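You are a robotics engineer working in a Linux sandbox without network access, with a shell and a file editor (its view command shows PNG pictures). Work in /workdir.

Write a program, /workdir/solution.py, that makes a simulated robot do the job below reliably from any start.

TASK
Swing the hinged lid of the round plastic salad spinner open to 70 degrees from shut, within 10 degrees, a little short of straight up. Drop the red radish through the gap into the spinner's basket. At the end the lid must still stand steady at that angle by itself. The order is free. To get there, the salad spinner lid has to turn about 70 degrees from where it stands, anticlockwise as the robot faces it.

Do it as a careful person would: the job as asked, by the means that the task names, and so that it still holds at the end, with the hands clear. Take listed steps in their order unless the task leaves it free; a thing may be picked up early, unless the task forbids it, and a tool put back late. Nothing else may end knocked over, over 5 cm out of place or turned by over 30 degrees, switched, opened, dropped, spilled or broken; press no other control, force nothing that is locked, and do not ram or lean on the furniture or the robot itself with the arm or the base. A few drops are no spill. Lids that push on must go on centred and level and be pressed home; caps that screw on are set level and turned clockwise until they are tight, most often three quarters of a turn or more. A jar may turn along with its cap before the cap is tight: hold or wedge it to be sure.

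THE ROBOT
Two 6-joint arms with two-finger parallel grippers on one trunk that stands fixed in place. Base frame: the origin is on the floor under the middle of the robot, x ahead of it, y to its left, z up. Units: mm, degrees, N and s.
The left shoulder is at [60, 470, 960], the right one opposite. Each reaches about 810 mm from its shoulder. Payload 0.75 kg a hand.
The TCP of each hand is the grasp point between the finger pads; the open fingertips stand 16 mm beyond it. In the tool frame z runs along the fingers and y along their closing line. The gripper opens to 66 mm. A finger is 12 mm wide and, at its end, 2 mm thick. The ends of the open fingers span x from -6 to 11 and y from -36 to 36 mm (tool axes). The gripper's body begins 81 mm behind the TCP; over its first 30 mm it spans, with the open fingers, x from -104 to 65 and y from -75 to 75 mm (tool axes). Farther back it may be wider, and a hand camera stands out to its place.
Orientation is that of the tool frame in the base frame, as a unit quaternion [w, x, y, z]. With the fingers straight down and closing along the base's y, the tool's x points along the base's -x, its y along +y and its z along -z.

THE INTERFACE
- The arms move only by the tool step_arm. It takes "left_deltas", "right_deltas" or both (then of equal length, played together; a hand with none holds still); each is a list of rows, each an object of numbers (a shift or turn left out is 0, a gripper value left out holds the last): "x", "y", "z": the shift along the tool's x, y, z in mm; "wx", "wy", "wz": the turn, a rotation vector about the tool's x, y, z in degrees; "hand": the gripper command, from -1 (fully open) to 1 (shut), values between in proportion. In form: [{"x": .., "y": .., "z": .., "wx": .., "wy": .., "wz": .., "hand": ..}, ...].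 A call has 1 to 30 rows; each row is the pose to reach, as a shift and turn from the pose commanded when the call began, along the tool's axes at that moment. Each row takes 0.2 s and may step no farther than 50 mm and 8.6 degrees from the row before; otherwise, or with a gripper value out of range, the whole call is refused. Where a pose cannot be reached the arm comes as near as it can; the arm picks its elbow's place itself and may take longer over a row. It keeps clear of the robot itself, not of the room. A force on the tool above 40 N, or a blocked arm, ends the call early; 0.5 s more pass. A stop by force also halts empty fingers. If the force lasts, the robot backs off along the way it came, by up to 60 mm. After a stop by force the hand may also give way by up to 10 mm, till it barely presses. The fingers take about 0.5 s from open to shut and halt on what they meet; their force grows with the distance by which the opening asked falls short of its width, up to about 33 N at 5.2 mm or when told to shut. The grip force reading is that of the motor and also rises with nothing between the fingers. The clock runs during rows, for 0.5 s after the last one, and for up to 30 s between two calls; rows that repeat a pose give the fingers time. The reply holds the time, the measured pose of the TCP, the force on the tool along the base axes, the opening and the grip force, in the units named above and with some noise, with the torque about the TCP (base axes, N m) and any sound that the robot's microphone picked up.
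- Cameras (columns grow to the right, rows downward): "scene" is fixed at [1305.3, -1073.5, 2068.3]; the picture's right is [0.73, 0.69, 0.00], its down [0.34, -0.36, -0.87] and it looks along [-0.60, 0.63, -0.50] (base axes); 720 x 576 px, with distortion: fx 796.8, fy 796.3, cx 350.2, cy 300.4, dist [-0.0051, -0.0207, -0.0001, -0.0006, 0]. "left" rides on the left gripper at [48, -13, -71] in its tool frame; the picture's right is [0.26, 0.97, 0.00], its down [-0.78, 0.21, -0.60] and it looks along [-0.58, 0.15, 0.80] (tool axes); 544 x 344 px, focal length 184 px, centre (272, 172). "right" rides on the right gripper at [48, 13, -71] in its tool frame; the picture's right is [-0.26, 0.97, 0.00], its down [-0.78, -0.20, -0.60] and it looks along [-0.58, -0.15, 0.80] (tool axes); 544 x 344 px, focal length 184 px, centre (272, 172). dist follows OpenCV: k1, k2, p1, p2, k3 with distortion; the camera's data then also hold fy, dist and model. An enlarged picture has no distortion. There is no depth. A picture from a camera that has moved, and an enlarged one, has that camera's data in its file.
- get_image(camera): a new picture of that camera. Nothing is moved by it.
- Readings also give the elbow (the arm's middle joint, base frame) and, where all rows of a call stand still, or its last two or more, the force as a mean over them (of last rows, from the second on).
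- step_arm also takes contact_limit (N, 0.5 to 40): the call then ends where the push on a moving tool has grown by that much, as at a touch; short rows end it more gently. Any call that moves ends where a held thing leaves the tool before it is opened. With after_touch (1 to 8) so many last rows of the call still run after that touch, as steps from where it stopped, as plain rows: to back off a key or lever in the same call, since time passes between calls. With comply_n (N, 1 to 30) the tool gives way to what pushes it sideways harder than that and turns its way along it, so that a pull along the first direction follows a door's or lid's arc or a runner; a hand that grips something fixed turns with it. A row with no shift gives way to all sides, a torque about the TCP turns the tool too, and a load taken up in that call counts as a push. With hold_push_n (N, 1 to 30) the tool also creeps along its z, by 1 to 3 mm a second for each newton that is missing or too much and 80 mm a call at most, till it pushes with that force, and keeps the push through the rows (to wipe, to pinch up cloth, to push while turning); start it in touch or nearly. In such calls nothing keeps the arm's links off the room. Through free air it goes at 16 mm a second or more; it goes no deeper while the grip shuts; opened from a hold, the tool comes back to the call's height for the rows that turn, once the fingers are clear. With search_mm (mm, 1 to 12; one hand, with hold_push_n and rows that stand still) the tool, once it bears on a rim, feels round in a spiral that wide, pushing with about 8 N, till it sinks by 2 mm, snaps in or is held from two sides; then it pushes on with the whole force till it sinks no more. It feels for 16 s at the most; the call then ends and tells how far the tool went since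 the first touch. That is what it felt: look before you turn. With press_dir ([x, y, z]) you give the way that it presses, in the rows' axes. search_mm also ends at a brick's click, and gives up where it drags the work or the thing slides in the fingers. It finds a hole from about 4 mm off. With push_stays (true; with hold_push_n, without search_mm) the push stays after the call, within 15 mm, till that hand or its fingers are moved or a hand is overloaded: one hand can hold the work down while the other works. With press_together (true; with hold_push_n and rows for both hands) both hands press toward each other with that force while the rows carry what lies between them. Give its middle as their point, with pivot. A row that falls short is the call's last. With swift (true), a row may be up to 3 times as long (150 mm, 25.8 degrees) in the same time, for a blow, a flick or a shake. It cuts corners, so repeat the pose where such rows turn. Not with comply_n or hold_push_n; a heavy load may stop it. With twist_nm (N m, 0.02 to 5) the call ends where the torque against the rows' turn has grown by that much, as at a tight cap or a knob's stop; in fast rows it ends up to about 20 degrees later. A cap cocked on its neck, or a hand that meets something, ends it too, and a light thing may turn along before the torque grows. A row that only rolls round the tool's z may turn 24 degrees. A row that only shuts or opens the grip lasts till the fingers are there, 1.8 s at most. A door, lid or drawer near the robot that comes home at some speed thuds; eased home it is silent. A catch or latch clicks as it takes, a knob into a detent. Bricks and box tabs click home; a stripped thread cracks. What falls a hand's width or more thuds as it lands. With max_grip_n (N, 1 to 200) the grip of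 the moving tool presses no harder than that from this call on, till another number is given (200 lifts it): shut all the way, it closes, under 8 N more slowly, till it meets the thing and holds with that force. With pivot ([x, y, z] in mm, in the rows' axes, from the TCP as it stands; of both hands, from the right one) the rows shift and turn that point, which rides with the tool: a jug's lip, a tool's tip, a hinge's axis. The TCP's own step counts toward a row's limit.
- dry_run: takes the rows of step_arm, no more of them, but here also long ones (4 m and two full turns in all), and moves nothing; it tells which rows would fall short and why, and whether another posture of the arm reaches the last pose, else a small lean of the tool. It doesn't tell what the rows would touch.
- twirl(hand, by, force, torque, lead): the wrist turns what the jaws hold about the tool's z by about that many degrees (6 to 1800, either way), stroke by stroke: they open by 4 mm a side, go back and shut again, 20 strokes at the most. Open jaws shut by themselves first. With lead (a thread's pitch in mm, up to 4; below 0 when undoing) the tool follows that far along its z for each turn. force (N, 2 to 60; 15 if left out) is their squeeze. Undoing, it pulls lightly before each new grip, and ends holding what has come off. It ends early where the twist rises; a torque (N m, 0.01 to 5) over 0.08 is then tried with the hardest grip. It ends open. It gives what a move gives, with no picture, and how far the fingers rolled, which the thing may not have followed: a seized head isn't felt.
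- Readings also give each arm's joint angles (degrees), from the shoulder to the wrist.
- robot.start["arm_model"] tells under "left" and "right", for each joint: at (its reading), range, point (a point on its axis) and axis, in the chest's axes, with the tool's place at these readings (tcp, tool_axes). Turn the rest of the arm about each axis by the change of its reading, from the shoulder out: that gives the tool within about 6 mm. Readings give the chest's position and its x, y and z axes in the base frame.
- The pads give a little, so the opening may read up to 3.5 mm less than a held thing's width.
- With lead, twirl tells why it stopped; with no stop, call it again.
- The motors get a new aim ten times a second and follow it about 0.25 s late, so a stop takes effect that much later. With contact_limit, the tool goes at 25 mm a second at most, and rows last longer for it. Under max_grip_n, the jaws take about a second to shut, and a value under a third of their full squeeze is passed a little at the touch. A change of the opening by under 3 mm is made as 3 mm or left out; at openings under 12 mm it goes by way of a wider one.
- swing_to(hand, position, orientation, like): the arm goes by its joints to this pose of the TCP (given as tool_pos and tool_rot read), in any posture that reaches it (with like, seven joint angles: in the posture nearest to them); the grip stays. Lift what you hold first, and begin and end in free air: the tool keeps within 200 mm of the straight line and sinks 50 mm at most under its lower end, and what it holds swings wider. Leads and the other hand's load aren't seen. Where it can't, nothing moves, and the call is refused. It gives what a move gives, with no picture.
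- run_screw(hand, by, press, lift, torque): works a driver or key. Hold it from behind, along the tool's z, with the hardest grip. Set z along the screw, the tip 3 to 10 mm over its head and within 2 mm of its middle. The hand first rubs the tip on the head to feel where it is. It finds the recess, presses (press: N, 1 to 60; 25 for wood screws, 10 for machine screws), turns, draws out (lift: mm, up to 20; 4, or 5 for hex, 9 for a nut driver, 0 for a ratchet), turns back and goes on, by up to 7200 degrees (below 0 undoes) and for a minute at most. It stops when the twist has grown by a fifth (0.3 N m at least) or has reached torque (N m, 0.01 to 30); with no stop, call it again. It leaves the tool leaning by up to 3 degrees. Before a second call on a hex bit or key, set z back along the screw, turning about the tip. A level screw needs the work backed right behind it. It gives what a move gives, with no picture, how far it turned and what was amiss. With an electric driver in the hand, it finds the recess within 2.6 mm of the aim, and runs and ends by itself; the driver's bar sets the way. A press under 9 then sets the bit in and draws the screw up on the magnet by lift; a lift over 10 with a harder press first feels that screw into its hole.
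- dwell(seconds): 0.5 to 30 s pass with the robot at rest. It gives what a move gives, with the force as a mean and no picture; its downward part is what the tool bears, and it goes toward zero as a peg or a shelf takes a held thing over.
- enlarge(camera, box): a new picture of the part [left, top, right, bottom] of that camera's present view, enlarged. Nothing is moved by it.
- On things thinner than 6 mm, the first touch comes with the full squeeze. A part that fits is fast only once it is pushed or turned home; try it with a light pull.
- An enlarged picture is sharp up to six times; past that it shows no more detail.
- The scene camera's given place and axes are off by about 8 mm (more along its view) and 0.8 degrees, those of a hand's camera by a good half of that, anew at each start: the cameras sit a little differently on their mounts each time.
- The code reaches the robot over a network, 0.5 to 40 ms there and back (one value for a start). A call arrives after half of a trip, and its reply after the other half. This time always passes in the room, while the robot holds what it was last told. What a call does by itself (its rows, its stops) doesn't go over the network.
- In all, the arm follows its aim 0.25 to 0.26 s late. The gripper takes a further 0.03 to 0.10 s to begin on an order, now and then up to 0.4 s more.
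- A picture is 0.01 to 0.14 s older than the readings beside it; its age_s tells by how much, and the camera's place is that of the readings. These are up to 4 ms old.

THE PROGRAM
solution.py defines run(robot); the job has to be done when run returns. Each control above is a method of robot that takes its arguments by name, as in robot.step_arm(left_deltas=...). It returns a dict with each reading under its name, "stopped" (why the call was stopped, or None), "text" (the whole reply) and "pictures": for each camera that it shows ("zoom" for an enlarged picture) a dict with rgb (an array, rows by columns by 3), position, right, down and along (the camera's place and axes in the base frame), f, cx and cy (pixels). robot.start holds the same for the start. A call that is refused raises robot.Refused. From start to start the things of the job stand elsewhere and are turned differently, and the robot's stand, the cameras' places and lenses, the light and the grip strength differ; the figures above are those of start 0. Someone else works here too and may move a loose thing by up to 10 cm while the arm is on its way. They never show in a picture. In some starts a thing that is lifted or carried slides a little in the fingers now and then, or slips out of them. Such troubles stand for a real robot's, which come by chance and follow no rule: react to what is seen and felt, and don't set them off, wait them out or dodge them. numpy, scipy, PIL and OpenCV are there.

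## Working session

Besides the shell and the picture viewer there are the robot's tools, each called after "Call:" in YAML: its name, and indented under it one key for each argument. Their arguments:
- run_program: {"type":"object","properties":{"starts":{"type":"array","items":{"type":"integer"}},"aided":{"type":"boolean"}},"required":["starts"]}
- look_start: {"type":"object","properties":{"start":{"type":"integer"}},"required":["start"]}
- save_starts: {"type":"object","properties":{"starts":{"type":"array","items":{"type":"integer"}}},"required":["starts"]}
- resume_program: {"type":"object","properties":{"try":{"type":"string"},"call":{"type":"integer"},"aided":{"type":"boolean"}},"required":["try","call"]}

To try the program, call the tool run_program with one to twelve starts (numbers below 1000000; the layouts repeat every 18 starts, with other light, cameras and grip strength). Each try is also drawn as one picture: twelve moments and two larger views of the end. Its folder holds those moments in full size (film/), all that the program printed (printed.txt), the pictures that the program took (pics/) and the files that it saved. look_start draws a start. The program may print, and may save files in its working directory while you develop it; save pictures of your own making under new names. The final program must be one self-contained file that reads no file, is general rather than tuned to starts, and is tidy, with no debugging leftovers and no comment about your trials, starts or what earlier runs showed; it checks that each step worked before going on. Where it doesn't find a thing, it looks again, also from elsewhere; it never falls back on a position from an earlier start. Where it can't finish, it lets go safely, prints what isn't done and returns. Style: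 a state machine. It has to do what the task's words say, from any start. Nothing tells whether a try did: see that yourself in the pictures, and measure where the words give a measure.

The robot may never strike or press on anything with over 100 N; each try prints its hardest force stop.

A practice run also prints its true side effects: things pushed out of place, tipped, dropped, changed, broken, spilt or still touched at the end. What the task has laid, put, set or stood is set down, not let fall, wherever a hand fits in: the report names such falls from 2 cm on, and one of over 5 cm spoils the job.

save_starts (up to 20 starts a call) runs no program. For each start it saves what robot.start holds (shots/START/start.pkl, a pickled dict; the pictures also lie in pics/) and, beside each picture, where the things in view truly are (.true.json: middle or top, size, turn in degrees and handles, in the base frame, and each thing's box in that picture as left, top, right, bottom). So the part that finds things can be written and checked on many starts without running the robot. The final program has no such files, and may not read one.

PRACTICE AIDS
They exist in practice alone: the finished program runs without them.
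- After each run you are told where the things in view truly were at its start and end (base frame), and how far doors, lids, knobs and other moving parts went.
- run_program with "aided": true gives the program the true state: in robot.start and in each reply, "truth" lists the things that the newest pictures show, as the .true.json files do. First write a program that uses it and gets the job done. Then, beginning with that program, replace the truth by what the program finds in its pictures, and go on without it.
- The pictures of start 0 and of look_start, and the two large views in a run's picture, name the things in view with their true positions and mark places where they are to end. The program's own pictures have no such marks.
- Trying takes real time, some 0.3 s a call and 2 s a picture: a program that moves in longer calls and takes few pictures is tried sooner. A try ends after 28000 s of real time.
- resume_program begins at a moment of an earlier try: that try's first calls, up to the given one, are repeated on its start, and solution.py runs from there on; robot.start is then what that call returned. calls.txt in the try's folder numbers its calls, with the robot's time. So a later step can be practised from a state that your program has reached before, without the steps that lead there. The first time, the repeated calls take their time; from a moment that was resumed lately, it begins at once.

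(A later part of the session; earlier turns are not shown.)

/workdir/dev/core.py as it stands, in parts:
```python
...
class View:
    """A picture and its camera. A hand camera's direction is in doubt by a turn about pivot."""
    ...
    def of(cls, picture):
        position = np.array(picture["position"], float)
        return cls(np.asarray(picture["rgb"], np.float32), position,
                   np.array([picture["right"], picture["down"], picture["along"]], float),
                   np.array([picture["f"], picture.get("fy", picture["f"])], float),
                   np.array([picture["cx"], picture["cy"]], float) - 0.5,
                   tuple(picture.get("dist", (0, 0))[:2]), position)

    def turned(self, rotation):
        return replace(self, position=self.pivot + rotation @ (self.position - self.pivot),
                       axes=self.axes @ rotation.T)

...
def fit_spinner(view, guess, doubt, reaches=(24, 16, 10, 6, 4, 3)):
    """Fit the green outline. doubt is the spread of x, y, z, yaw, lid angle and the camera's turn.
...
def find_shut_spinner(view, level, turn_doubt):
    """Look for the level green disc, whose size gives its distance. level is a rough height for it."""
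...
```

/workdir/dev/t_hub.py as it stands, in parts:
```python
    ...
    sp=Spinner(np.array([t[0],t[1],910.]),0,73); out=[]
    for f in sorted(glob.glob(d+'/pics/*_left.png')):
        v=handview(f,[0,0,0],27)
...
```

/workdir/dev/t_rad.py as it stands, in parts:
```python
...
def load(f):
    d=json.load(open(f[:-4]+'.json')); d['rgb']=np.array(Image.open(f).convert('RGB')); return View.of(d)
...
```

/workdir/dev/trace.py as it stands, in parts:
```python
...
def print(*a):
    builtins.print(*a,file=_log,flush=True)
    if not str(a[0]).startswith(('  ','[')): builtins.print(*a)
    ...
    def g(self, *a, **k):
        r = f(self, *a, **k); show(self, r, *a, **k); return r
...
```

Call:
run_program:
  starts: [72,76,77,80,81,85]
  aided: true

```text
start 72: the program ran to its end; ended at 159 s after 81 calls; force stops 0; side effects: none; picture: runs/016_start72/film.png
truly, at the start (base frame, mm): salad spinner lid middle [530.0, 200.0, 1039.0], turned to -0.0 degrees (shut 0.0, open 100.0); radish middle [343.0, -13.0, 924.0], turned 8.0 degrees; walnut middle [265.0, 450.0, 925.0], turned -90.0 degrees; salad spinner crank middle [579.0, 200.0, 1082.0], turned to 0.0 degrees (shut 0.0, open 360.0); salad spinner middle [530.0, 211.0, 970.0], turned 0.0 degrees; spinner basket middle [530.0, 200.0, 953.0], turned to 0.0 degrees (shut 0.0, open 360.0)
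truly, at the end (base frame, mm): salad spinner lid middle [530.0, 297.0, 1160.0], turned to 74.4 degrees (shut 0.0, open 100.0); radish middle [529.0, 206.0, 937.0], turned -158.0 degrees; walnut middle [265.0, 450.0, 925.0], turned -90.0 degrees; salad spinner middle [529.0, 213.0, 970.0], turned -1.0 degrees; spinner basket middle [528.0, 202.0, 953.0], turned to 0.1 degrees (shut 0.0, open 360.0)
truly, parts that move: salad spinner lid turns from 0 (shut) to 100 (open) degrees: -0 at the start, -0 to 74.4 on the way, 74.4 at the end; salad spinner crank turns from 0 (shut) to 360 (open) degrees: 0 at the start, -57.7 to 0 on the way, -57.7 at the end; spinner basket turns from 0 (shut) to 360 (open) degrees: 0 at the start, 0 to 0.1 on the way, 0.1 at the end; dining lamp switch turns from 0 (shut) to 12 (open) degrees: 12 at the start, 12 to 12 on the way, 12 at the end; spinner basket turns from 0 (shut) to 360 (open) degrees: 0 at the start, 0 to 0 on the way, 0 at the end; peninsula outer top drawer slides from 0 (shut) to 420 (open) mm: 0 at the start, 0 to 0 on the way, 0 at the end; peninsula outer second drawer slides from 0 (shut) to 420 (open) mm: 0 at the start, 0 to 0 on the way, 0 at the end; spinner basket turns from 0 (shut) to 360 (open) degrees: 0.1 at the start, 0.1 to 0.1 on the way, 0.1 at the end
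LOSE 185 150 [ 390.2  201.8 1054.1]
carry_to_gap: the radish has left the fingers (practice)
Done: the lid stands at 74 degrees and the radish lies in the basket.

start 76: the program ran to its end; ended at 150 s after 74 calls; force stops 0; side effects: none; picture: runs/016_start76/film.png
truly, at the start (base frame, mm): salad spinner lid middle [580.0, 200.0, 1039.0], turned to -0.0 degrees (shut 0.0, open 100.0); radish middle [459.0, -8.0, 924.0], turned -109.0 degrees; walnut middle [481.0, 450.0, 925.0], turned -90.0 degrees; salad spinner crank middle [629.0, 200.0, 1082.0], turned to 0.0 degrees (shut 0.0, open 360.0); salad spinner middle [580.0, 211.0, 970.0], turned 0.0 degrees; spinner basket middle [580.0, 200.0, 953.0], turned to 0.0 degrees (shut 0.0, open 360.0)
truly, at the end (base frame, mm): salad spinner lid middle [580.0, 296.0, 1160.0], turned to 74.3 degrees (shut 0.0, open 100.0); radish middle [597.0, 192.0, 937.0], turned -61.0 degrees; spinner basket top [579.0, 201.0, 924.0], turned -1.0 degrees; walnut middle [481.0, 450.0, 925.0], turned -90.0 degrees; salad spinner crank middle [607.0, 348.0, 1131.0], turned to -57.7 degrees (shut 0.0, open 360.0); salad spinner middle [579.0, 212.0, 970.0], turned -1.0 degrees; spinner basket middle [579.0, 201.0, 953.0], turned to -0.0 degrees (shut 0.0, open 360.0)
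truly, parts that move: salad spinner lid turns from 0 (shut) to 100 (open) degrees: -0 at the start, -0 to 74.3 on the way, 74.3 at the end; salad spinner crank turns from 0 (shut) to 360 (open) degrees: 0 at the start, -57.7 to 0 on the way, -57.7 at the end; spinner basket turns from 0 (shut) to 360 (open) degrees: 0 at the start, 0 to 0 on the way, 0 at the end; peninsula outer top drawer slides from 0 (shut) to 420 (open) mm: 0 at the start, 0 to 0 on the way, 0 at the end; spinner basket turns from 0 (shut) to 360 (open) degrees: 0 at the start, 0 to 0 on the way, -0 at the end; dining lamp switch turns from 0 (shut) to 12 (open) degrees: 12 at the start, 12 to 12 on the way, 12 at the end; spinner basket turns from 0 (shut) to 360 (open) degrees: 0 at the start, 0 to 0 on the way, -0 at the end; peninsula outer second drawer slides from 0 (shut) to 420 (open) mm: 0 at the start, 0 to 0 on the way, 0 at the end
LOSE 165 150 [ 444.5  243.8 1061.8]
carry_to_gap: the radish has left the fingers (practice)
Done: the lid stands at 75 degrees and the radish lies in the basket.

start 77: the program ran to its end; ended at 264 s after 147 calls; force stops 0; side effects: none; picture: runs/016_start77/film.png
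truly, at the start (base frame, mm): salad spinner lid middle [580.0, 150.0, 1039.0], turned to -0.0 degrees (shut 0.0, open 100.0); radish middle [346.0, -64.0, 924.0], turned -71.0 degrees; walnut middle [450.0, 472.0, 925.0], turned -90.0 degrees
truly, at the end (base frame, mm): salad spinner lid middle [590.0, 247.0, 1158.0], turned to 71.7 degrees (shut 0.0, open 100.0); radish middle [611.0, 159.0, 937.0], turned -109.0 degrees; spinner basket top [581.0, 158.0, 924.0], turned -9.0 degrees; walnut middle [450.0, 472.0, 925.0], turned -90.0 degrees; salad spinner crank middle [612.0, 300.0, 1127.0], turned to -70.7 degrees (shut 0.0, open 360.0)
truly, parts that move: salad spinner lid turns from 0 (shut) to 100 (open) degrees: -0 at the start, -0 to 72.9 on the way, 71.7 at the end; salad spinner crank turns from 0 (shut) to 360 (open) degrees: 0 at the start, -70.7 to 0 on the way, -70.7 at the end; spinner basket turns from 0 (shut) to 360 (open) degrees: 0 at the start, 0 to 0 on the way, -0 at the end; peninsula outer top drawer slides from 0 (shut) to 420 (open) mm: 0 at the start, 0 to 0 on the way, 0 at the end; dining lamp switch turns from 0 (shut) to 12 (open) degrees: 12 at the start, 12 to 12 on the way, 12 at the end; spinner basket turns from 0 (shut) to 360 (open) degrees: 0 at the start, -0.1 to 0 on the way, -0.1 at the end; peninsula outer second drawer slides from 0 (shut) to 420 (open) mm: 0 at the start, 0 to 0 on the way, 0 at the end; spinner basket turns from 0 (shut) to 360 (open) degrees: -2.7 at the start, -2.7 to -2.7 on the way, -2.7 at the end
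LOSE 165 150 [ 440.5  175.9 1064.3]
carry_to_gap: the radish has left the fingers (practice)
Done: the lid stands at 74 degrees and the radish lies in the basket.

start 80: the program ran to its end; ended at 361 s after 141 calls; force stops 0; side effects: none; picture: runs/016_start80/film.png
truly, at the start (base frame, mm): salad spinner lid middle [530.0, 200.0, 1039.0], turned to -0.0 degrees (shut 0.0, open 100.0); radish middle [414.0, 47.0, 924.0], turned -14.0 degrees; walnut middle [488.0, 450.0, 925.0], turned -90.0 degrees; salad spinner crank middle [579.0, 200.0, 1082.0], turned to 0.0 degrees (shut 0.0, open 360.0); salad spinner middle [530.0, 211.0, 970.0], turned 0.0 degrees; spinner basket middle [530.0, 200.0, 953.0], turned to 0.0 degrees (shut 0.0, open 360.0)
truly, at the end (base frame, mm): salad spinner lid middle [530.0, 283.0, 1155.0], turned to 67.8 degrees (shut 0.0, open 100.0); radish middle [450.0, 116.0, 923.0], turned -37.0 degrees; spinner basket top [528.0, 201.0, 924.0], turned -1.0 degrees; walnut middle [488.0, 450.0, 925.0], turned -90.0 degrees; salad spinner middle [528.0, 213.0, 970.0], turned -1.0 degrees; spinner basket middle [528.0, 201.0, 953.0], turned to 0.2 degrees (shut 0.0, open 360.0)
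truly, parts that move: salad spinner lid turns from 0 (shut) to 100 (open) degrees: -0 at the start, -0 to 73.7 on the way, 67.8 at the end; salad spinner crank turns from 0 (shut) to 360 (open) degrees: 0 at the start, -57.6 to 0 on the way, -57.6 at the end; spinner basket turns from 0 (shut) to 360 (open) degrees: 0 at the start, 0 to 0.2 on the way, 0.2 at the end; peninsula outer top drawer slides from 0 (shut) to 420 (open) mm: 0 at the start, 0 to 0 on the way, 0 at the end; peninsula inner top drawer slides from 0 (shut) to 420 (open) mm: 0 at the start, 0 to 0 on the way, 0 at the end; dining lamp switch turns from 0 (shut) to 12 (open) degrees: 12 at the start, 12 to 12 on the way, 12 at the end; spinner basket turns from 0 (shut) to 360 (open) degrees: 0.2 at the start, 0.2 to 0.2 on the way, 0.2 at the end
LOSE 225 60 [432.4  99.8 969.5]
carry_to_gap: the radish has left the fingers (practice)
reach_radish: a pose lies out of the right arm's reach
reach_radish: a pose lies out of the right arm's reach
reach_radish: a pose lies out of the right arm's reach
reach_radish: a pose lies out of the right arm's reach
reach_radish: a pose lies out of the right arm's reach
Not done: the radish was not seen in the basket.

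start 81: the program ran to its end; ended at 195 s after 101 calls; force stops 0; side effects: none; picture: runs/016_start81/film.png
truly, at the start (base frame, mm): salad spinner lid middle [530.0, 150.0, 1039.0], turned to -0.0 degrees (shut 0.0, open 100.0); radish middle [363.0, -33.0, 924.0], turned -162.0 degrees; walnut middle [400.0, 451.0, 925.0], turned -90.0 degrees; salad spinner crank middle [579.0, 150.0, 1082.0], turned to 0.0 degrees (shut 0.0, open 360.0); salad spinner middle [530.0, 161.0, 970.0], turned 0.0 degrees; spinner basket middle [530.0, 150.0, 953.0], turned to 0.0 degrees (shut 0.0, open 360.0)
truly, at the end (base frame, mm): salad spinner lid middle [530.0, 246.0, 1159.0], turned to 74.0 degrees (shut 0.0, open 100.0); walnut middle [400.0, 451.0, 925.0], turned -90.0 degrees; salad spinner crank middle [557.0, 298.0, 1131.0], turned to -57.7 degrees (shut 0.0, open 360.0); salad spinner middle [529.0, 162.0, 970.0], turned -1.0 degrees; spinner basket middle [529.0, 151.0, 953.0], turned to 0.0 degrees (shut 0.0, open 360.0)
truly, parts that move: salad spinner lid turns from 0 (shut) to 100 (open) degrees: -0 at the start, -0 to 74 on the way, 74 at the end; salad spinner crank turns from 0 (shut) to 360 (open) degrees: 0 at the start, -57.7 to 0 on the way, -57.7 at the end; spinner basket turns from 0 (shut) to 360 (open) degrees: 0 at the start, 0 to 0.1 on the way, 0 at the end; peninsula outer top drawer slides from 0 (shut) to 420 (open) mm: 0 at the start, 0 to 0 on the way, 0 at the end; spinner basket turns from 0 (shut) to 360 (open) degrees: 0 at the start, 0 to 0 on the way, 0 at the end; dining lamp switch turns from 0 (shut) to 12 (open) degrees: 12 at the start, 12 to 12 on the way, 12 at the end; peninsula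 outer second drawer slides from 0 (shut) to 420 (open) mm: 0 at the start, 0 to 0 on the way, 0 at the end; spinner basket turns from 0 (shut) to 360 (open) degrees: 0 at the start, 0 to 0 on the way, 0 at the end
LOSE 245 60 [ 470.    19.5 1060.6]
carry_to_gap: the radish has left the fingers (practice)
Done: the lid stands at 74 degrees and the radish lies in the basket.

start 85: the program ran to its end; ended at 155 s after 80 calls; force stops 0; side effects: none; picture: runs/016_start85/film.png
truly, at the start (base frame, mm): salad spinner lid middle [530.0, 150.0, 1039.0], turned to -0.0 degrees (shut 0.0, open 100.0); radish middle [370.0, 41.0, 924.0], turned 144.0 degrees; walnut middle [266.0, 400.0, 925.0], turned -90.0 degrees; salad spinner crank middle [579.0, 150.0, 1082.0], turned to 0.0 degrees (shut 0.0, open 360.0); salad spinner middle [530.0, 161.0, 970.0], turned 0.0 degrees; spinner basket middle [530.0, 150.0, 953.0], turned to 0.0 degrees (shut 0.0, open 360.0)
truly, at the end (base frame, mm): salad spinner lid middle [530.0, 245.0, 1159.0], turned to 73.4 degrees (shut 0.0, open 100.0); radish middle [545.0, 157.0, 937.0], turned -150.0 degrees; spinner basket top [528.0, 152.0, 924.0], turned -1.0 degrees; walnut middle [266.0, 400.0, 925.0], turned -90.0 degrees; salad spinner crank middle [558.0, 298.0, 1131.0], turned to -57.7 degrees (shut 0.0, open 360.0); salad spinner middle [528.0, 163.0, 970.0], turned -1.0 degrees; spinner basket middle [528.0, 152.0, 953.0], turned to 0.2 degrees (shut 0.0, open 360.0)
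truly, parts that move: salad spinner lid turns from 0 (shut) to 100 (open) degrees: -0 at the start, -0 to 73.4 on the way, 73.4 at the end; salad spinner crank turns from 0 (shut) to 360 (open) degrees: 0 at the start, -57.7 to 0 on the way, -57.7 at the end; spinner basket turns from 0 (shut) to 360 (open) degrees: 0 at the start, 0 to 0.2 on the way, 0.2 at the end; peninsula outer top drawer slides from 0 (shut) to 420 (open) mm: 0 at the start, 0 to 0 on the way, 0 at the end; dining lamp switch turns from 0 (shut) to 12 (open) degrees: 12 at the start, 12 to 12 on the way, 12 at the end; spinner basket turns from 0 (shut) to 360 (open) degrees: 0.2 at the start, 0.2 to 0.2 on the way, 0.2 at the end; peninsula outer second drawer slides from 0 (shut) to 420 (open) mm: 0 at the start, 0 to 0 on the way, 0 at the end
LOSE 185 150 [ 390.   136.6 1064.5]
carry_to_gap: the radish has left the fingers (practice)
Done: the lid stands at 74 degrees and the radish lies in the basket.
```

```bash
cd /workdir/runs; sed -n '/^LOSE/,$p' 016_start80/trace.txt | sed -e 's/array//g' | cut -c1-150 | head -64
```

```text
LOSE 225 60 [432.4  99.8 969.5]
carry_to_gap: the radish has left the fingers (practice)
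[91s F33] -> inspect_lid l open 65.8
    lid [534. 196. 911.] yaw -0.1 ang 75.7 turn [-0.2 -0.7 -0.2] m 0.81
[93s F22] -> decide l open 65.8
    rad [452.4 109.9 924.2]  [1253]
[93s F0] -> approach_radish l open 65.8
    mount [-8.  -3.2  1.9]
    rad [452.6 117.8 917.5] (([-24.6,   4.2, 172.8]), ([-8. , -3.2,  1.9]), 250) [260]
[109s F18] -> reach_radish r open 65.9
    rad [451.9 121.7 922.7] (([-1.4,  4.9, 71.3]), ([-8. , -3.2,  2.1]), 146) [147]
    rad [451.3 121.9 923.4] (([ 1.7,  1.3, 35.7]), ([-7.8, -3.2,  1.6]), 112) [113]
reach_radish: a pose lies out of the right arm's reach
[117s F35] -> inspect_lid r open 65.9
    lid [530.6 195.8 903.8] yaw -0.1 ang 75.8 turn [-0.8  1.1  0.3] m 0.78
[130s F16] -> decide l open 65.8
    rad [452.6 115.2 916.1]  [1282]
[130s F0] -> approach_radish l open 65.8
    rad [456.6  96.9 924.6] (([-33.4, -16.9, 212.8]), ([-6.8, -0.3,  0.9]), 292) [280]
[137s F25] -> approach_radish l open 65.8
    rad [453.3 120.8 912. ] (([-32. ,  19.6, 183.4]), ([-7.8, -3.2,  1.9]), 263) [272]
[160s F22] -> reach_radish r open 65.9
    rad [452.8 123.6 922.1] (([-4.5,  3.9, 67.6]), ([-8. , -3. ,  1.9]), 144) [143]
    rad [451.1 121.8 923.6] (([ 3.1, -0.6, 33.9]), ([-7.8, -3. ,  1.6]), 110) [109]
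reach_radish: a pose lies out of the right arm's reach
[168s F36] -> inspect_lid r open 65.9
    lid [534.2 193.  906.1] yaw -0.0 ang 76.8 turn [-0.5 -0.8 -0.4] m 0.77
[180s F17] -> decide l open 65.8
    rad [452.5 113.7 918.3]  [1282]
[180s F0] -> approach_radish l open 65.8
    rad [453.3 119.8 916.4] (([-26.3,   5.5, 167.3]), ([-8. , -3.5,  1.7]), 246) [250]
[196s F18] -> reach_radish r open 65.9
    rad [452.2 122.5 922.6] (([-3. ,  3.8, 69.4]), ([-7.8, -3. ,  1.6]), 145) [144]
    rad [451.2 121.6 923.3] (([ 3.6,  1.3, 35.6]), ([-7.8, -3.2,  2.1]), 111) [111]
reach_radish: a pose lies out of the right arm's reach
[203s F34] -> inspect_lid r open 65.9
    lid [528.  194.4 899. ] yaw -0.1 ang 76.6 turn [-0.9  1.4  0.8] m 0.82
[216s F16] -> decide l open 65.8
    rad [453.  117.  913.2]  [1249]
[216s F0] -> approach_radish l open 65.8
    rad [453.   93.6 927.8] (([-33. , -23.2, 206.1]), ([-7.1, -0.3,  1.4]), 286) [263]
[224s F17] -> approach_radish l open 65.8
    rad [454.4 122.7 910.8] (([-34.7,  17.1, 190.8]), ([-8. , -3.2,  1.4]), 271) [275]
[246s F22] -> reach_radish r open 65.9
    rad [452.6 123.3 922.1] (([-4.4,  3.4, 63.6]), ([-7.8, -3.2,  1.6]), 140) [138]
    rad [451.7 122.1 922.7] (([ 1.7,  1.8, 34.6]), ([-8. , -3.2,  1.9]), 111) [110]
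reach_radish: a pose lies out of the right arm's reach
[254s F35] -> inspect_lid r open 65.9
    lid [534.2 190.4 900.3] yaw -0.0 ang 78.0 turn [-0.6 -0.8 -0.7] m 0.80
[266s F16] -> decide l open 65.8
    lid [529.4 185.3 905.7] yaw 0.1 ang 77.3 turn [0.7 2.7 1.2] m 0.95
    lid [528.  185.6 904.7] yaw 0.2 ang 77.4 turn [ 0.2  0.2 -0.2] m 0.92
    lid [528.4 185.4 904.5] yaw 0.2 ang 77.3 turn [-0.2 -0.4 -0.3] m 0.84
[284s F22] -> swing_lid l open 65.8
    lid [527.8 186.4 902. ] yaw 0.2 ang 72.4 turn [ 0.1 -0.   0.9] m 0.91
[288s F20] -> let_go_of_lid l open 65.8
    lid [527.8 186.4 901.8] yaw 0.2 ang 71.2 turn [ 0.  -0.2 -0.9] m 0.88
[297s F24] -> inspect_lid l open 65.8
    lid [533.6 191.6 900.9] yaw 0.2 ang 72.2 turn [-1.  -2.5 -0.3] m 0.79
[306s F21] -> decide l open 65.8
    rad [452.9 117.3 913. ]  [1290]
[306s F0] -> approach_radish l open 65.8
    rad [458.5  89.8 925.6] (([-41.7, -25.8, 209.2]), ([-6.8,  0.4,  1.2]), 292) [273]
[315s F25] -> approach_radish l open 65.8
```

```bash
cd /workdir/runs; sed -n '/^LOSE/,$p' 016_start77/trace.txt | sed -e 's/array//g' | cut -c1-150; echo; tail -12 016_start81/trace.txt | sed -e 's/array//g'| cut -c1-150
```

```text
LOSE 165 150 [ 440.5  175.9 1064.3]
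carry_to_gap: the radish has left the fingers (practice)
[94s F7] -> inspect_lid l open 65.7
    lid [573.9 153.1 918.3] yaw -0.6 ang -0.1 turn [-0.3 -0.2  4.5] m 0.92
[99s F5] -> decide l open 65.7
    lid [564.8 149.6 914.8] yaw -0.9 ang -0.4 turn [ 1.2 -2.2  0.1] m 0.92
    lid [565.5 147.8 914.1] yaw -0.8 ang -0.2 turn [-0.3  0.1 -0.2] m 0.89
    lid [565.8 145.2 913.9] yaw -0.8 ang -0.1 turn [-0.  -0.1  0.1] m 0.95
[118s F23] -> swing_lid l open 65.7
    lid [564.7 146.1 913.5] yaw -0.9 ang 18.8 turn [-0.7  0.6  0.5] m 0.93
[122s F28] -> swing_lid l open 65.7
    lid [564.9 147.4 912.4] yaw -0.9 ang 38.4 turn [-0.6  0.7  1.2] m 0.87
[127s F20] -> swing_lid l open 66.1
    lid [567.2 146.8 913.6] yaw -0.9 ang 59.2 turn [-0.1  1.6 -0.2] m 0.84
[132s F23] -> swing_lid l open 65.7
    lid [569.8 146.4 915.4] yaw -1.0 ang 74.2 turn [-0.2  1.1 -0.2] m 0.78
[135s F19] -> let_go_of_lid l open 65.7
    lid [571.7 146.7 914.1] yaw -1.0 ang 73.6 turn [ 0.2 -1.6  0.3] m 0.74
[144s F16] -> inspect_lid l open 65.7
    mount [-5.6 -1.5 -0.3]
    lid [576.4 158.4 911.2] yaw -1.0 ang 73.6 turn [-0.5  0.1 -1. ] m 0.75
[154s F8] -> decide l open 65.7
    rad [404.7 167.4 919.7]  [1115, 1242]
[154s F0] -> approach_radish l open 65.7
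    rad [385.4 146.8 934.7] (([-20.5, -29.1, 154.3]), ([-6.1, -1.8,  0. ]), 234) [226]
[159s F16] -> reach_radish l open 65.7
    rad [378.3 143.8 931.7] (([ 8.2, -9.9, 75.5]), ([-5.9, -2. , -0.5]), 151) [147]
    rad [377.1 145.2 928.5] (([ 4.2,  0.3, 38.6]), ([-6.1, -1.8, -0. ]), 117) [116]
    rad [377.2 145.9 926.3] (([ 4.2, -0.2,  7.4]), ([-6.6, -2. , -0. ]), 88) [88]
[169s F17] -> take_radish l open 65.7
    held [ 2.5  1.3 15.7]
[176s F11] -> approach_radish l open 66.1
    rad [380.8 147.3 935.5] (([-21.7,   3.1, 162.1]), ([-5.9, -2. , -0. ]), 243) [232]
[177s F16] -> reach_radish l open 66.1
    rad [378.  143.5 930.9] (([ 3.3, -7.3, 78.5]), ([-5.9, -1.8, -0.2]), 155) [152]
    rad [376.3 144.6 928.9] (([ 5. ,  0.6, 38.5]), ([-5.9, -1.8, -0.5]), 117) [116]
    rad [376.4 145.8 926.6] (([3.5, 1.2, 7.1]), ([-6.1, -1.8, -0.2]), 89) [89]
[185s F15] -> take_radish l open 66.1
    held [ 2.5  1.5 13. ]
[192s F8] -> approach_radish l open 66.1
    rad [379.5 146.9 936.2] (([-23.2,   4.8, 161.5]), ([-6.1, -2. , -0.2]), 243) [231]
[194s F15] -> reach_radish l open 66.1
    rad [376.9 142.5 931.7] (([ 3. , -8.2, 77.9]), ([-6.1, -2. , -0. ]), 154) [150]
    rad [375.4 143.4 929. ] (([ 4.4,  0.1, 38.8]), ([-5.9, -2. , -0. ]), 117) [116]
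    rad [375.5 144.7 926.7] (([3.9, 0.5, 7.6]), ([-6.1, -1.8, -0.5]), 89) [89]
[204s F12] -> take_radish l open 66.1
    held [ 2.5  1.7 16.7]
[211s F10] -> approach_radish l open 66.1
    rad [379.6 142.9 932.6] (([-23.1,   4.4, 164.6]), ([-5.9, -2. , -0.5]), 246) [237]
[212s F14] -> reach_radish l open 66.1
    rad [375.9 140.4 930.6] (([ 4.3, -7.7, 75.6]), ([-6.3, -1.8, -0.3]), 152) [149]
    rad [373.9 142.  929.6] (([ 4.8, -1.4, 37.3]), ([-6.1, -1.8, -0.2]), 116) [114]
    rad [373.4 142.9 927.3] (([4. , 0.8, 8.5]), ([-6.1, -1.8, -0.5]), 90) [90]
    rad [373.8 143.1 926.3] (([2.2, 0.6, 5.7]), ([-6.3, -2. , -0. ]), 88) [88]
[224s F15] -> take_radish l open 66.1
    held [2.5 0.6 5.6]
[228s F13] -> decide l open 28.1
    drop [18.7 -1.1 39.3] 133
[239s F27] -> drop_radish l open 28.1
    hub [ 8. -7. 14.]
[248s F28] -> check_basket l open 66.1
    rad [613.8 155.2 937.5] (([ -2.9,  -0.3, 116.8]), ([-5.6, -1.8, -0.7]), 194) [195]
[248s F0] -> inspect_lid l open 66.1
    lid [579.2 158.8 913.2] yaw -1.0 ang 74.1 turn [-0.4 -0.4  0.4] m 0.73
[252s F22] -> decide l open 66.1
    lid [578.7 159.9 910.5] yaw -1.1 ang 73.5 turn [ 0.2  0.5 -0.1] m 0.81
Done: the lid stands at 74 degrees and the radish lies in the basket.
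[264s F14] -> None l open 66.1

[158s F24] -> decide l open 27.8
    drop [21.7  2.1 39.6] 133
[171s F19] -> drop_radish l open 26.5
    hub [-1. -2. 14.]
[181s F10] -> check_basket l open 66.0
    rad [553.9 153.3 935.8] (([  5.5,  -1. , 149. ]), ([ 0.9,  1.8, -4.1]), 228) [233]
[181s F0] -> inspect_lid l open 66.0
    lid [528.8 146.4 909.6] yaw -0.2 ang 74.3 turn [-0.8  0.2 -0.1] m 0.81
[184s F22] -> decide l open 66.0
    lid [529.5 146.1 909.5] yaw -0.2 ang 74.2 turn [0.1 0.1 0.1] m 0.83
Done: the lid stands at 74 degrees and the radish lies in the basket.
[195s F18] -> None l open 66.0
```

View /workdir/runs/016_start80/film.png

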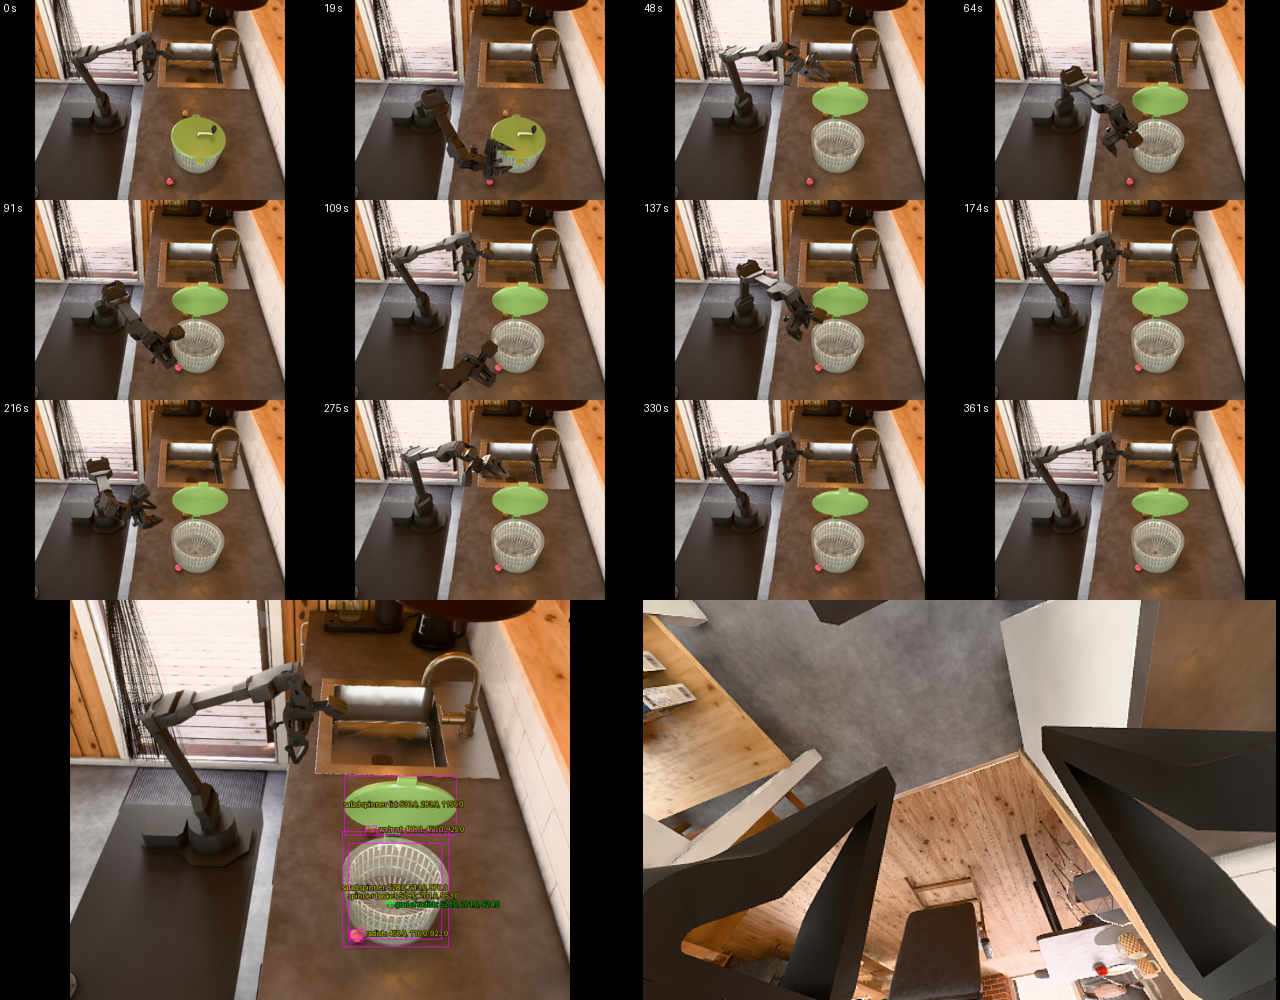

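View /workdir/runs/016_start77/film.png

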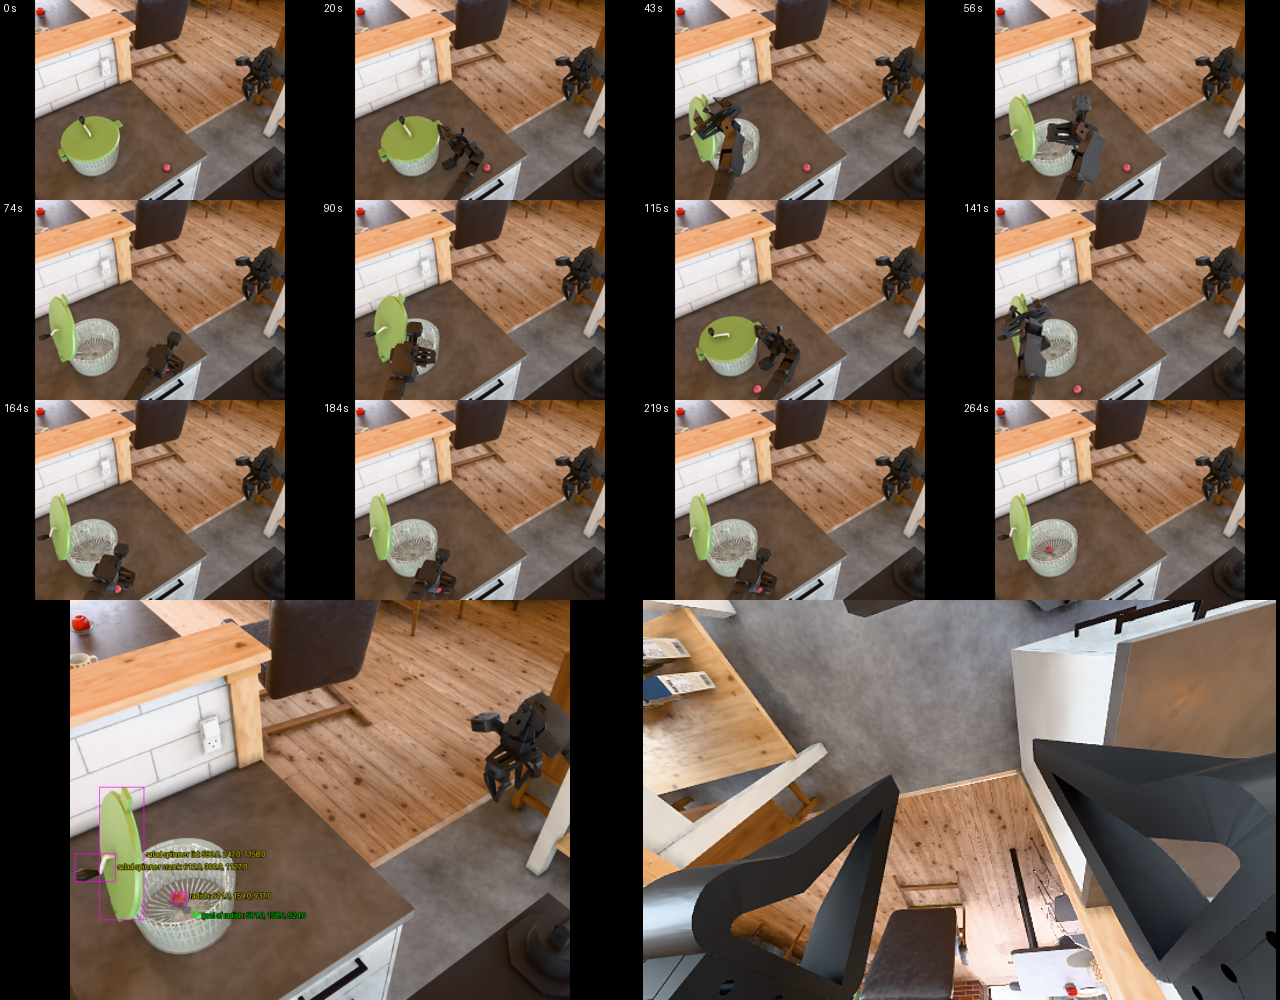

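```bash
cd /workdir/runs/016_start77; sed -n '1,/^LOSE/p' trace.txt | sed -e 's/array//g' | cut -c1-130; ls pics/*left.png | sed -e 's/pics.//;s/_left.png//' | tr '\n' ' '; grep get_image calls.txt | awk '{printf "%s:%s ",$1,$2}'
```

```text
    mount [-5.9 -2.  -0.5]
    mount [-0.8 -1.3 -3.1]
[0s F2] -> inspect_lid l open 66.1
    lid [578.9 143.7 918. ] yaw 0.3 ang -0.2 turn [1.1 3.1 0.6] m 0.99
[6s F20] -> decide l open 66.1
    lid [571.9 137.9 915. ] yaw -0.1 ang -0.7 turn [-0.7 -3.7  1.4] m 0.95
    lid [568.9 138.6 914. ] yaw -0.3 ang -0.2 turn [0.  0.2 1. ] m 0.95
    lid [569.7 138.5 913.1] yaw -0.3 ang -0.2 turn [-0.1  0.2  0.1] m 0.87
[23s F22] -> swing_lid l open 66.1
    lid [569.4 139.5 912.8] yaw -0.3 ang 18.9 turn [-0.6  0.7  0.4] m 0.85
[28s F9] -> swing_lid l open 66.1
    lid [569.6 139.8 912.5] yaw -0.3 ang 38.6 turn [-0.1  0.7 -0.3] m 0.90
[32s F26] -> swing_lid l open 66.1
    lid [570.  139.6 912.9] yaw -0.3 ang 58.7 turn [-0.1  0.5 -0.2] m 0.95
[37s F23] -> swing_lid l open 66.1
    lid [570.2 139.5 913.3] yaw -0.3 ang 72.8 turn [ 0.1  0.2 -0.1] m 0.91
[41s F21] -> let_go_of_lid l open 66.1
    lid [569.5 139.6 913.1] yaw -0.3 ang 73.0 turn [ 0.4 -0.2 -0.1] m 0.85
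[50s F18] -> inspect_lid l open 66.1
    lid [577.7 139.2 914.3] yaw -0.3 ang 73.4 turn [ 0.   0.7 -0.8] m 0.83
[59s F17] -> decide l open 66.1
    rad [359.5 -48.6 932.7]  [1142, 1121]
[59s F0] -> approach_radish l open 66.1
    rad [342.1 -76.4 933.5] (([-31.7, -29.5, 170.4]), ([-5.6, -1.8, -0. ]), 253) [247]
[65s F25] -> reach_radish l open 66.1
    rad [340.  -74.8 929.8] (([ 5.8,  0.4, 76.6]), ([-6.3, -1.8, -0. ]), 153) [152]
    rad [339.2 -73.2 930. ] (([ 3.8,  1.3, 35.5]), ([-6.3, -1.8,  0.2]), 114) [114]
    rad [338.6 -71.9 929.9] (([ 5.5, -0.5,  5. ]), ([-6.3, -1.8,  0.2]), 85) [85]
    rad [338.9 -71.7 929.7] (([ 2.2, -0.1,  5.5]), ([-6.1, -1.8, -0. ]), 88) [88]
[80s F27] -> take_radish l open 66.1
    held [ 2.5  0.8 11.4]
[84s F19] -> decide l open 28.1
LOSE 165 150 [ 440.5  175.9 1064.3]
000 003 007 011 013 016 018 021 023 027 033 036 039 043 050 054 056 066 070 073 075 078 080 083 085 089 094 097 099 102 107 109 114 116 118 122 124 128 131 133 138 141 145 147 149 155 157 159 164 168 171 173 1:1.2 3:5.5 6:17.6 9:20.8 11:23.2 13:27.9 15:32.5 17:37.2 19:41.0 22:46.5 26:58.9 27:59.8 29:64.6 31:67.0 35:71.4 41:77.3 44:79.6 46:82.5 53:98.8 56:112.9 58:115.2 60:117.6 62:122.2 64:126.9 66:131.6 68:135.5 71:141.1 75:153.5 76:154.4 78:159.2 80:161.4 82:163.8 87:168.8 89:171.8 93:177.5 95:179.6 97:182.1 100:185.4 102:188.3 106:193.9 108:196.1 110:198.5 115:203.7 117:206.7 121:212.4 123:214.5 125:216.8 130:221.9 132:223.5 134:226.5 138:239.4 142:248.2 144:251.8 146:258.3 
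```

```bash
cd /workdir/runs/016_start77/pics; python3 - <<'EOF'
from PIL import Image, ImageDraw
fs=['054','056','107','109','122','124','138','141','157','159']
import os
print([f for f in sorted(os.listdir('.')) if f.endswith('left.png')][24:])
EOF
python3 - <<'EOF'
from PIL import Image, ImageDraw
import os
os.chdir('/workdir/runs/016_start77/pics')
fs=['054','056','107','109','122','124','138','141','157','159']
fs=['054','056','107','109','122','124','138','141','157','159']
W=Image.new('RGB',(400*4,300*3))
for k,f in enumerate(fs):
    im=Image.open(f+'_left.png').convert('RGB').crop((170,80,370,230)).resize((400,300),Image.LANCZOS)
    ImageDraw.Draw(im).text((3,3),f,fill=(255,255,0)); W.paste(im,(400*(k%4),300*(k//4)))
W.save('/tmp/g.png')
EOF
```

```text
['085_left.png', '089_left.png', '094_left.png', '097_left.png', '099_left.png', '102_left.png', '107_left.png', '109_left.png', '114_left.png', '116_left.png', '118_left.png', '122_left.png', '124_left.png', '128_left.png', '131_left.png', '133_left.png', '138_left.png', '141_left.png', '145_left.png', '147_left.png', '149_left.png', '155_left.png', '157_left.png', '159_left.png', '164_left.png', '168_left.png', '171_left.png', '173_left.png']
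```

View /tmp/g.png

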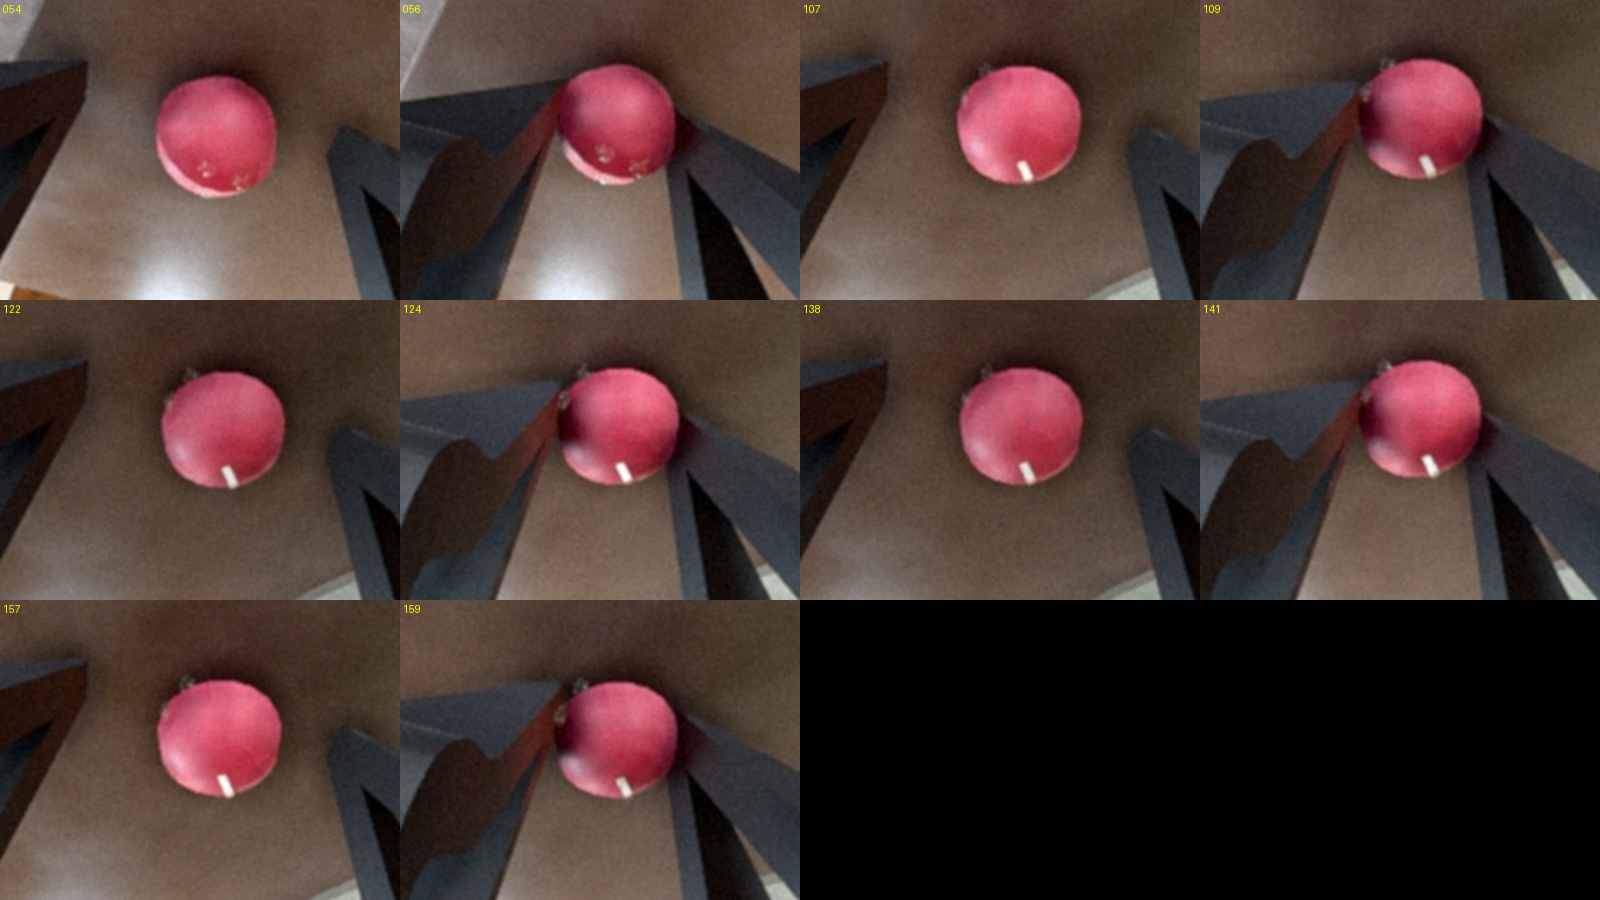

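```bash
cd /workdir/dev; grep -h -B2 "held" ../runs/016_*/trace.txt | grep -E "rad|held" | sed -e 's/.*(array(\[\([^]]*\)\]).*/\1/' | tr '\n' ' ' | sed -e 's/  */ /g' | fold -w 200; echo; cat > t_scene.py <<'EOF'
import sys,json,glob,time,re
from core import *
from PIL import Image
from multiprocessing import Pool
np.set_printoptions(suppress=True,precision=1,linewidth=180)
def view(f):
    j=json.load(open(f[:-4]+'.json')); j['rgb']=np.array(Image.open(f).convert('RGB')); return View.of(j)
true={'016_start72':74.4,'016_start76':74.3,'016_start77':72.9,'016_start80':73.7,'016_start81':74.0,'016_start85':73.4}
def one(d):
    fs=sorted(glob.glob(d+'/pics/*_scene.png'))
    s,rot,m=find_shut_spinner(view(fs[0]),1040,0.3)
    if s is None: return d[-11:]+' none'
    out=f'{d[-11:]} {true.get(d[-11:])} shut {s.foot} y{s.yaw:.1f} m{m:.2f}'
    hand=re.findall(r'ang (\d+\.\d)',open(d+'/trace.txt').read())
    out+=f' hand {hand[-1]} |'
    for f in fs[2:5]:
        v=view(f).turned(rot)
        a,r,mm=fit_spinner(v,replace(s,angle=70),(4,4,0.5,2,10,0.01),(14,9,6,4,3))
        out+=f' [{a.angle:.1f} y{a.yaw:.1f} {a.foot-s.foot} m{mm:.2f}]'
    return out
for r in Pool(2).map(one,sorted(glob.glob('/workdir/runs/01[456]_start*'))): print(r)
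EOF
timeout 560 python3 t_scene.py
```

```text
1.4, 0.7, 7.4 [75s F25] -> take_radish l open 65.6 held [2.5 0.9 6.7] 2.8, 0.6, 7.6 [117s F19] -> take_radish l open 65.8 held [2.5 0.3 8.7] 3.9, -0.4, 4.6 [71s F30] -> take_radish l open 66.0 held [2
.5 1.4 7.6] 2.4, -0.5, 4.7 [110s F10] -> take_radish l open 66.0 held [ 2.5 -0.8 6.6] 2.2, -0.1, 5.5 [80s F27] -> take_radish l open 66.1 held [ 2.5 0.8 11.4] 4.2, -0.2, 7.4 [169s F17] -> take_radish 
l open 65.7 held [ 2.5 1.3 15.7] 3.5, 1.2, 7.1 [185s F15] -> take_radish l open 66.1 held [ 2.5 1.5 13. ] 3.9, 0.5, 7.6 [204s F12] -> take_radish l open 66.1 held [ 2.5 1.7 16.7] 2.2, 0.6, 5.7 [224s F
15] -> take_radish l open 66.1 held [2.5 0.6 5.6] 3.5, -0.7, 5. [76s F30] -> take_radish l open 65.9 held [ 2.5 -0.3 7.5] 1.5, 0.3, 6.7 [71s F21] -> take_radish l open 66.0 held [2.5 0.9 8.7] 2.1, -0.
2, 6.1 [119s F27] -> take_radish r open 66.0 held [ 2.5 -0.1 12.4] held [ 2.5 0.1 11.1] 3.7, -1.2, 6.8 [153s F28] -> take_radish l open 65.8 held [ 2.5 0.7 10.4] 1.2, -0.1, 6.1 [74s F23] -> take_radis
h l open 66.1 held [ 2.5 -0.2 7.9] 3.2, -0.8, 7.3 [113s F15] -> take_radish l open 66.1 held [ 2.5 -0.1 5.7] 
014_start38 None shut [519.4 154.1 899. ] y0.2 m0.97 hand 72.1 | [72.5 y-1.1 [-3.1  4.9 -0. ] m0.84]
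014_start39 None shut [541.6 193.7 909.3] y-0.3 m0.98 hand 74.6 | [74.4 y-0.7 [-1.9  2.4  0. ] m0.80]
014_start42 None shut [530.6 161.1 905.8] y-0.4 m0.93 hand 73.7 | [74.5 y-0.4 [0.  3.5 0. ] m0.79]
014_start43 None shut [517.8 196.4 899.3] y-0.3 m0.95 hand 74.4 | [74.5 y-0.6 [ 0.5  0.5 -0. ] m0.97]
014_start44 None shut [527.8 209.3 905.4] y0.1 m0.97 hand 72.7 | [73.4 y-0.5 [ 0.4  2.7 -0.1] m0.88]
014_start45 None shut [538.5 149.1 916. ] y0.2 m0.97 hand 73.8 | [75.0 y-0.3 [-2.3  1.  -0.2] m0.92]
014_start48 None shut [517.2 210.4 895.4] y-0.4 m0.91 hand 75.6 | [72.4 y-1.0 [-0.5  1.5  0. ] m0.93]
014_start49 None shut [531.7 162.7 912.3] y0.1 m0.91 hand 75.7 | [71.9 y-2.2 [-4.2  6.9  0. ] m0.81]
014_start50 None shut [519.7 143.4 917.6] y0.1 m0.97 hand 74.0 | [73.4 y-0.5 [-0.2  4.8  0.1] m0.82]
014_start51 None shut [591.6 202.7 906.5] y-0.2 m0.92 hand 73.0 | [74.0 y-0.5 [-1.   1.8 -0. ] m0.92]
014_start52 None shut [526.1  94.1 898.1] y-0.1 m0.97 hand 72.0 | [73.5 y-0.3 [ 0.1  0.4 -0. ] m0.93] [73.4 y-0.4 [ 0.   0.5 -0. ] m0.93] [73.5 y-0.4 [-0.1  0.5 -0. ] m0.92]
014_start53 None shut [540.2 146.9 909.2] y0.2 m0.86 hand 74.3 | [73.3 y-0.3 [-1.   5.1  0. ] m0.85]
015_start48 None shut [517.2 210.4 895.4] y-0.4 m0.91 hand 74.3 | [72.3 y-1.5 [-1.1  2.2  0.1] m0.94]
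015_start52 None shut [526.1  94.1 898.1] y-0.1 m0.97 hand 72.1 | [73.4 y-1.9 [-1.6  2.3  0. ] m0.94]
015_start54 None shut [530.  205.9 902.3] y0.3 m0.95 hand 74.4 | [74.2 y-1.3 [-1.5  4.7 -0. ] m0.79]
015_start55 None shut [512.7 149.8 906.1] y-0.4 m0.96 hand 72.7 | [74.8 y-0.3 [ 0.4  0.3 -0.1] m0.91]
015_start56 None shut [521.4 167.4 900.2] y-0.3 m0.96 hand 74.2 | [72.4 y-1.6 [-1.3  3.5 -0. ] m0.83]
015_start58 None shut [566.9 210.1 895. ] y-0.3 m0.97 hand 75.9 | [74.2 y-1.5 [-1.4  4.7  0.1] m0.76]
015_start59 None shut [572.5 151.5 909.2] y-0.0 m0.97 hand 73.0 | [72.8 y-0.7 [-0.   0.7 -0.1] m0.91]
015_start60 None shut [548.2 152.  903.8] y0.1 m0.95 hand 73.5 | [75.0 y-1.3 [-2.5  2.5 -0.2] m0.86]
015_start61 None shut [527.8 198.8 893.2] y0.1 m0.96 hand 74.2 | [73.7 y-0.2 [-1.2  5.2  0.1] m0.80]
015_start64 None shut [528.5  93.4 915.7] y0.2 m0.96 hand 72.2 | [73.4 y0.1 [-1.1  2.7 -0. ] m0.79]
016_start72 74.4 shut [527.2 221.4 912. ] y0.2 m0.97 hand 73.6 | [73.5 y-1.3 [-3.1  5.   0. ] m0.78] [73.6 y-1.5 [-3.6  4.8  0. ] m0.81]
016_start76 74.3 shut [563.  188.  903.2] y0.1 m0.94 hand 74.5 | [75.3 y-0.3 [ 0.7  0.8 -0.1] m0.89] [75.3 y-0.3 [ 0.8  0.8 -0.1] m0.88]
016_start77 72.9 shut [590.5 157.7 922. ] y0.3 m0.98 hand 73.5 | [73.2 y-0.1 [-2.7  0.8 -0.3] m0.89] [72.1 y-5.8 [-1.6  8.2 -0.2] m0.89]
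016_start80 73.7 shut [532.  213.2 896.9] y0.1 m0.96 hand 72.3 | [73.2 y-1.1 [-1.9  4.7  0. ] m0.84] [73.2 y-1.1 [-2.1  4.7  0. ] m0.82] [73.2 y-1.1 [-2.   4.8  0. ] m0.82]
016_start81 74.0 shut [537.6 141.3 903.3] y-0.0 m0.93 hand 74.2 | [74.6 y-0.8 [-2.   2.4 -0.1] m0.95] [74.6 y-0.7 [-1.9  2.3 -0.1] m0.95]
016_start85 73.4 shut [532.3 150.4 912.5] y0.0 m0.97 hand 73.8 | [73.5 y-1.6 [-1.9  3.1 -0. ] m0.94] [73.5 y-1.6 [-1.9  3.  -0. ] m0.94]
```

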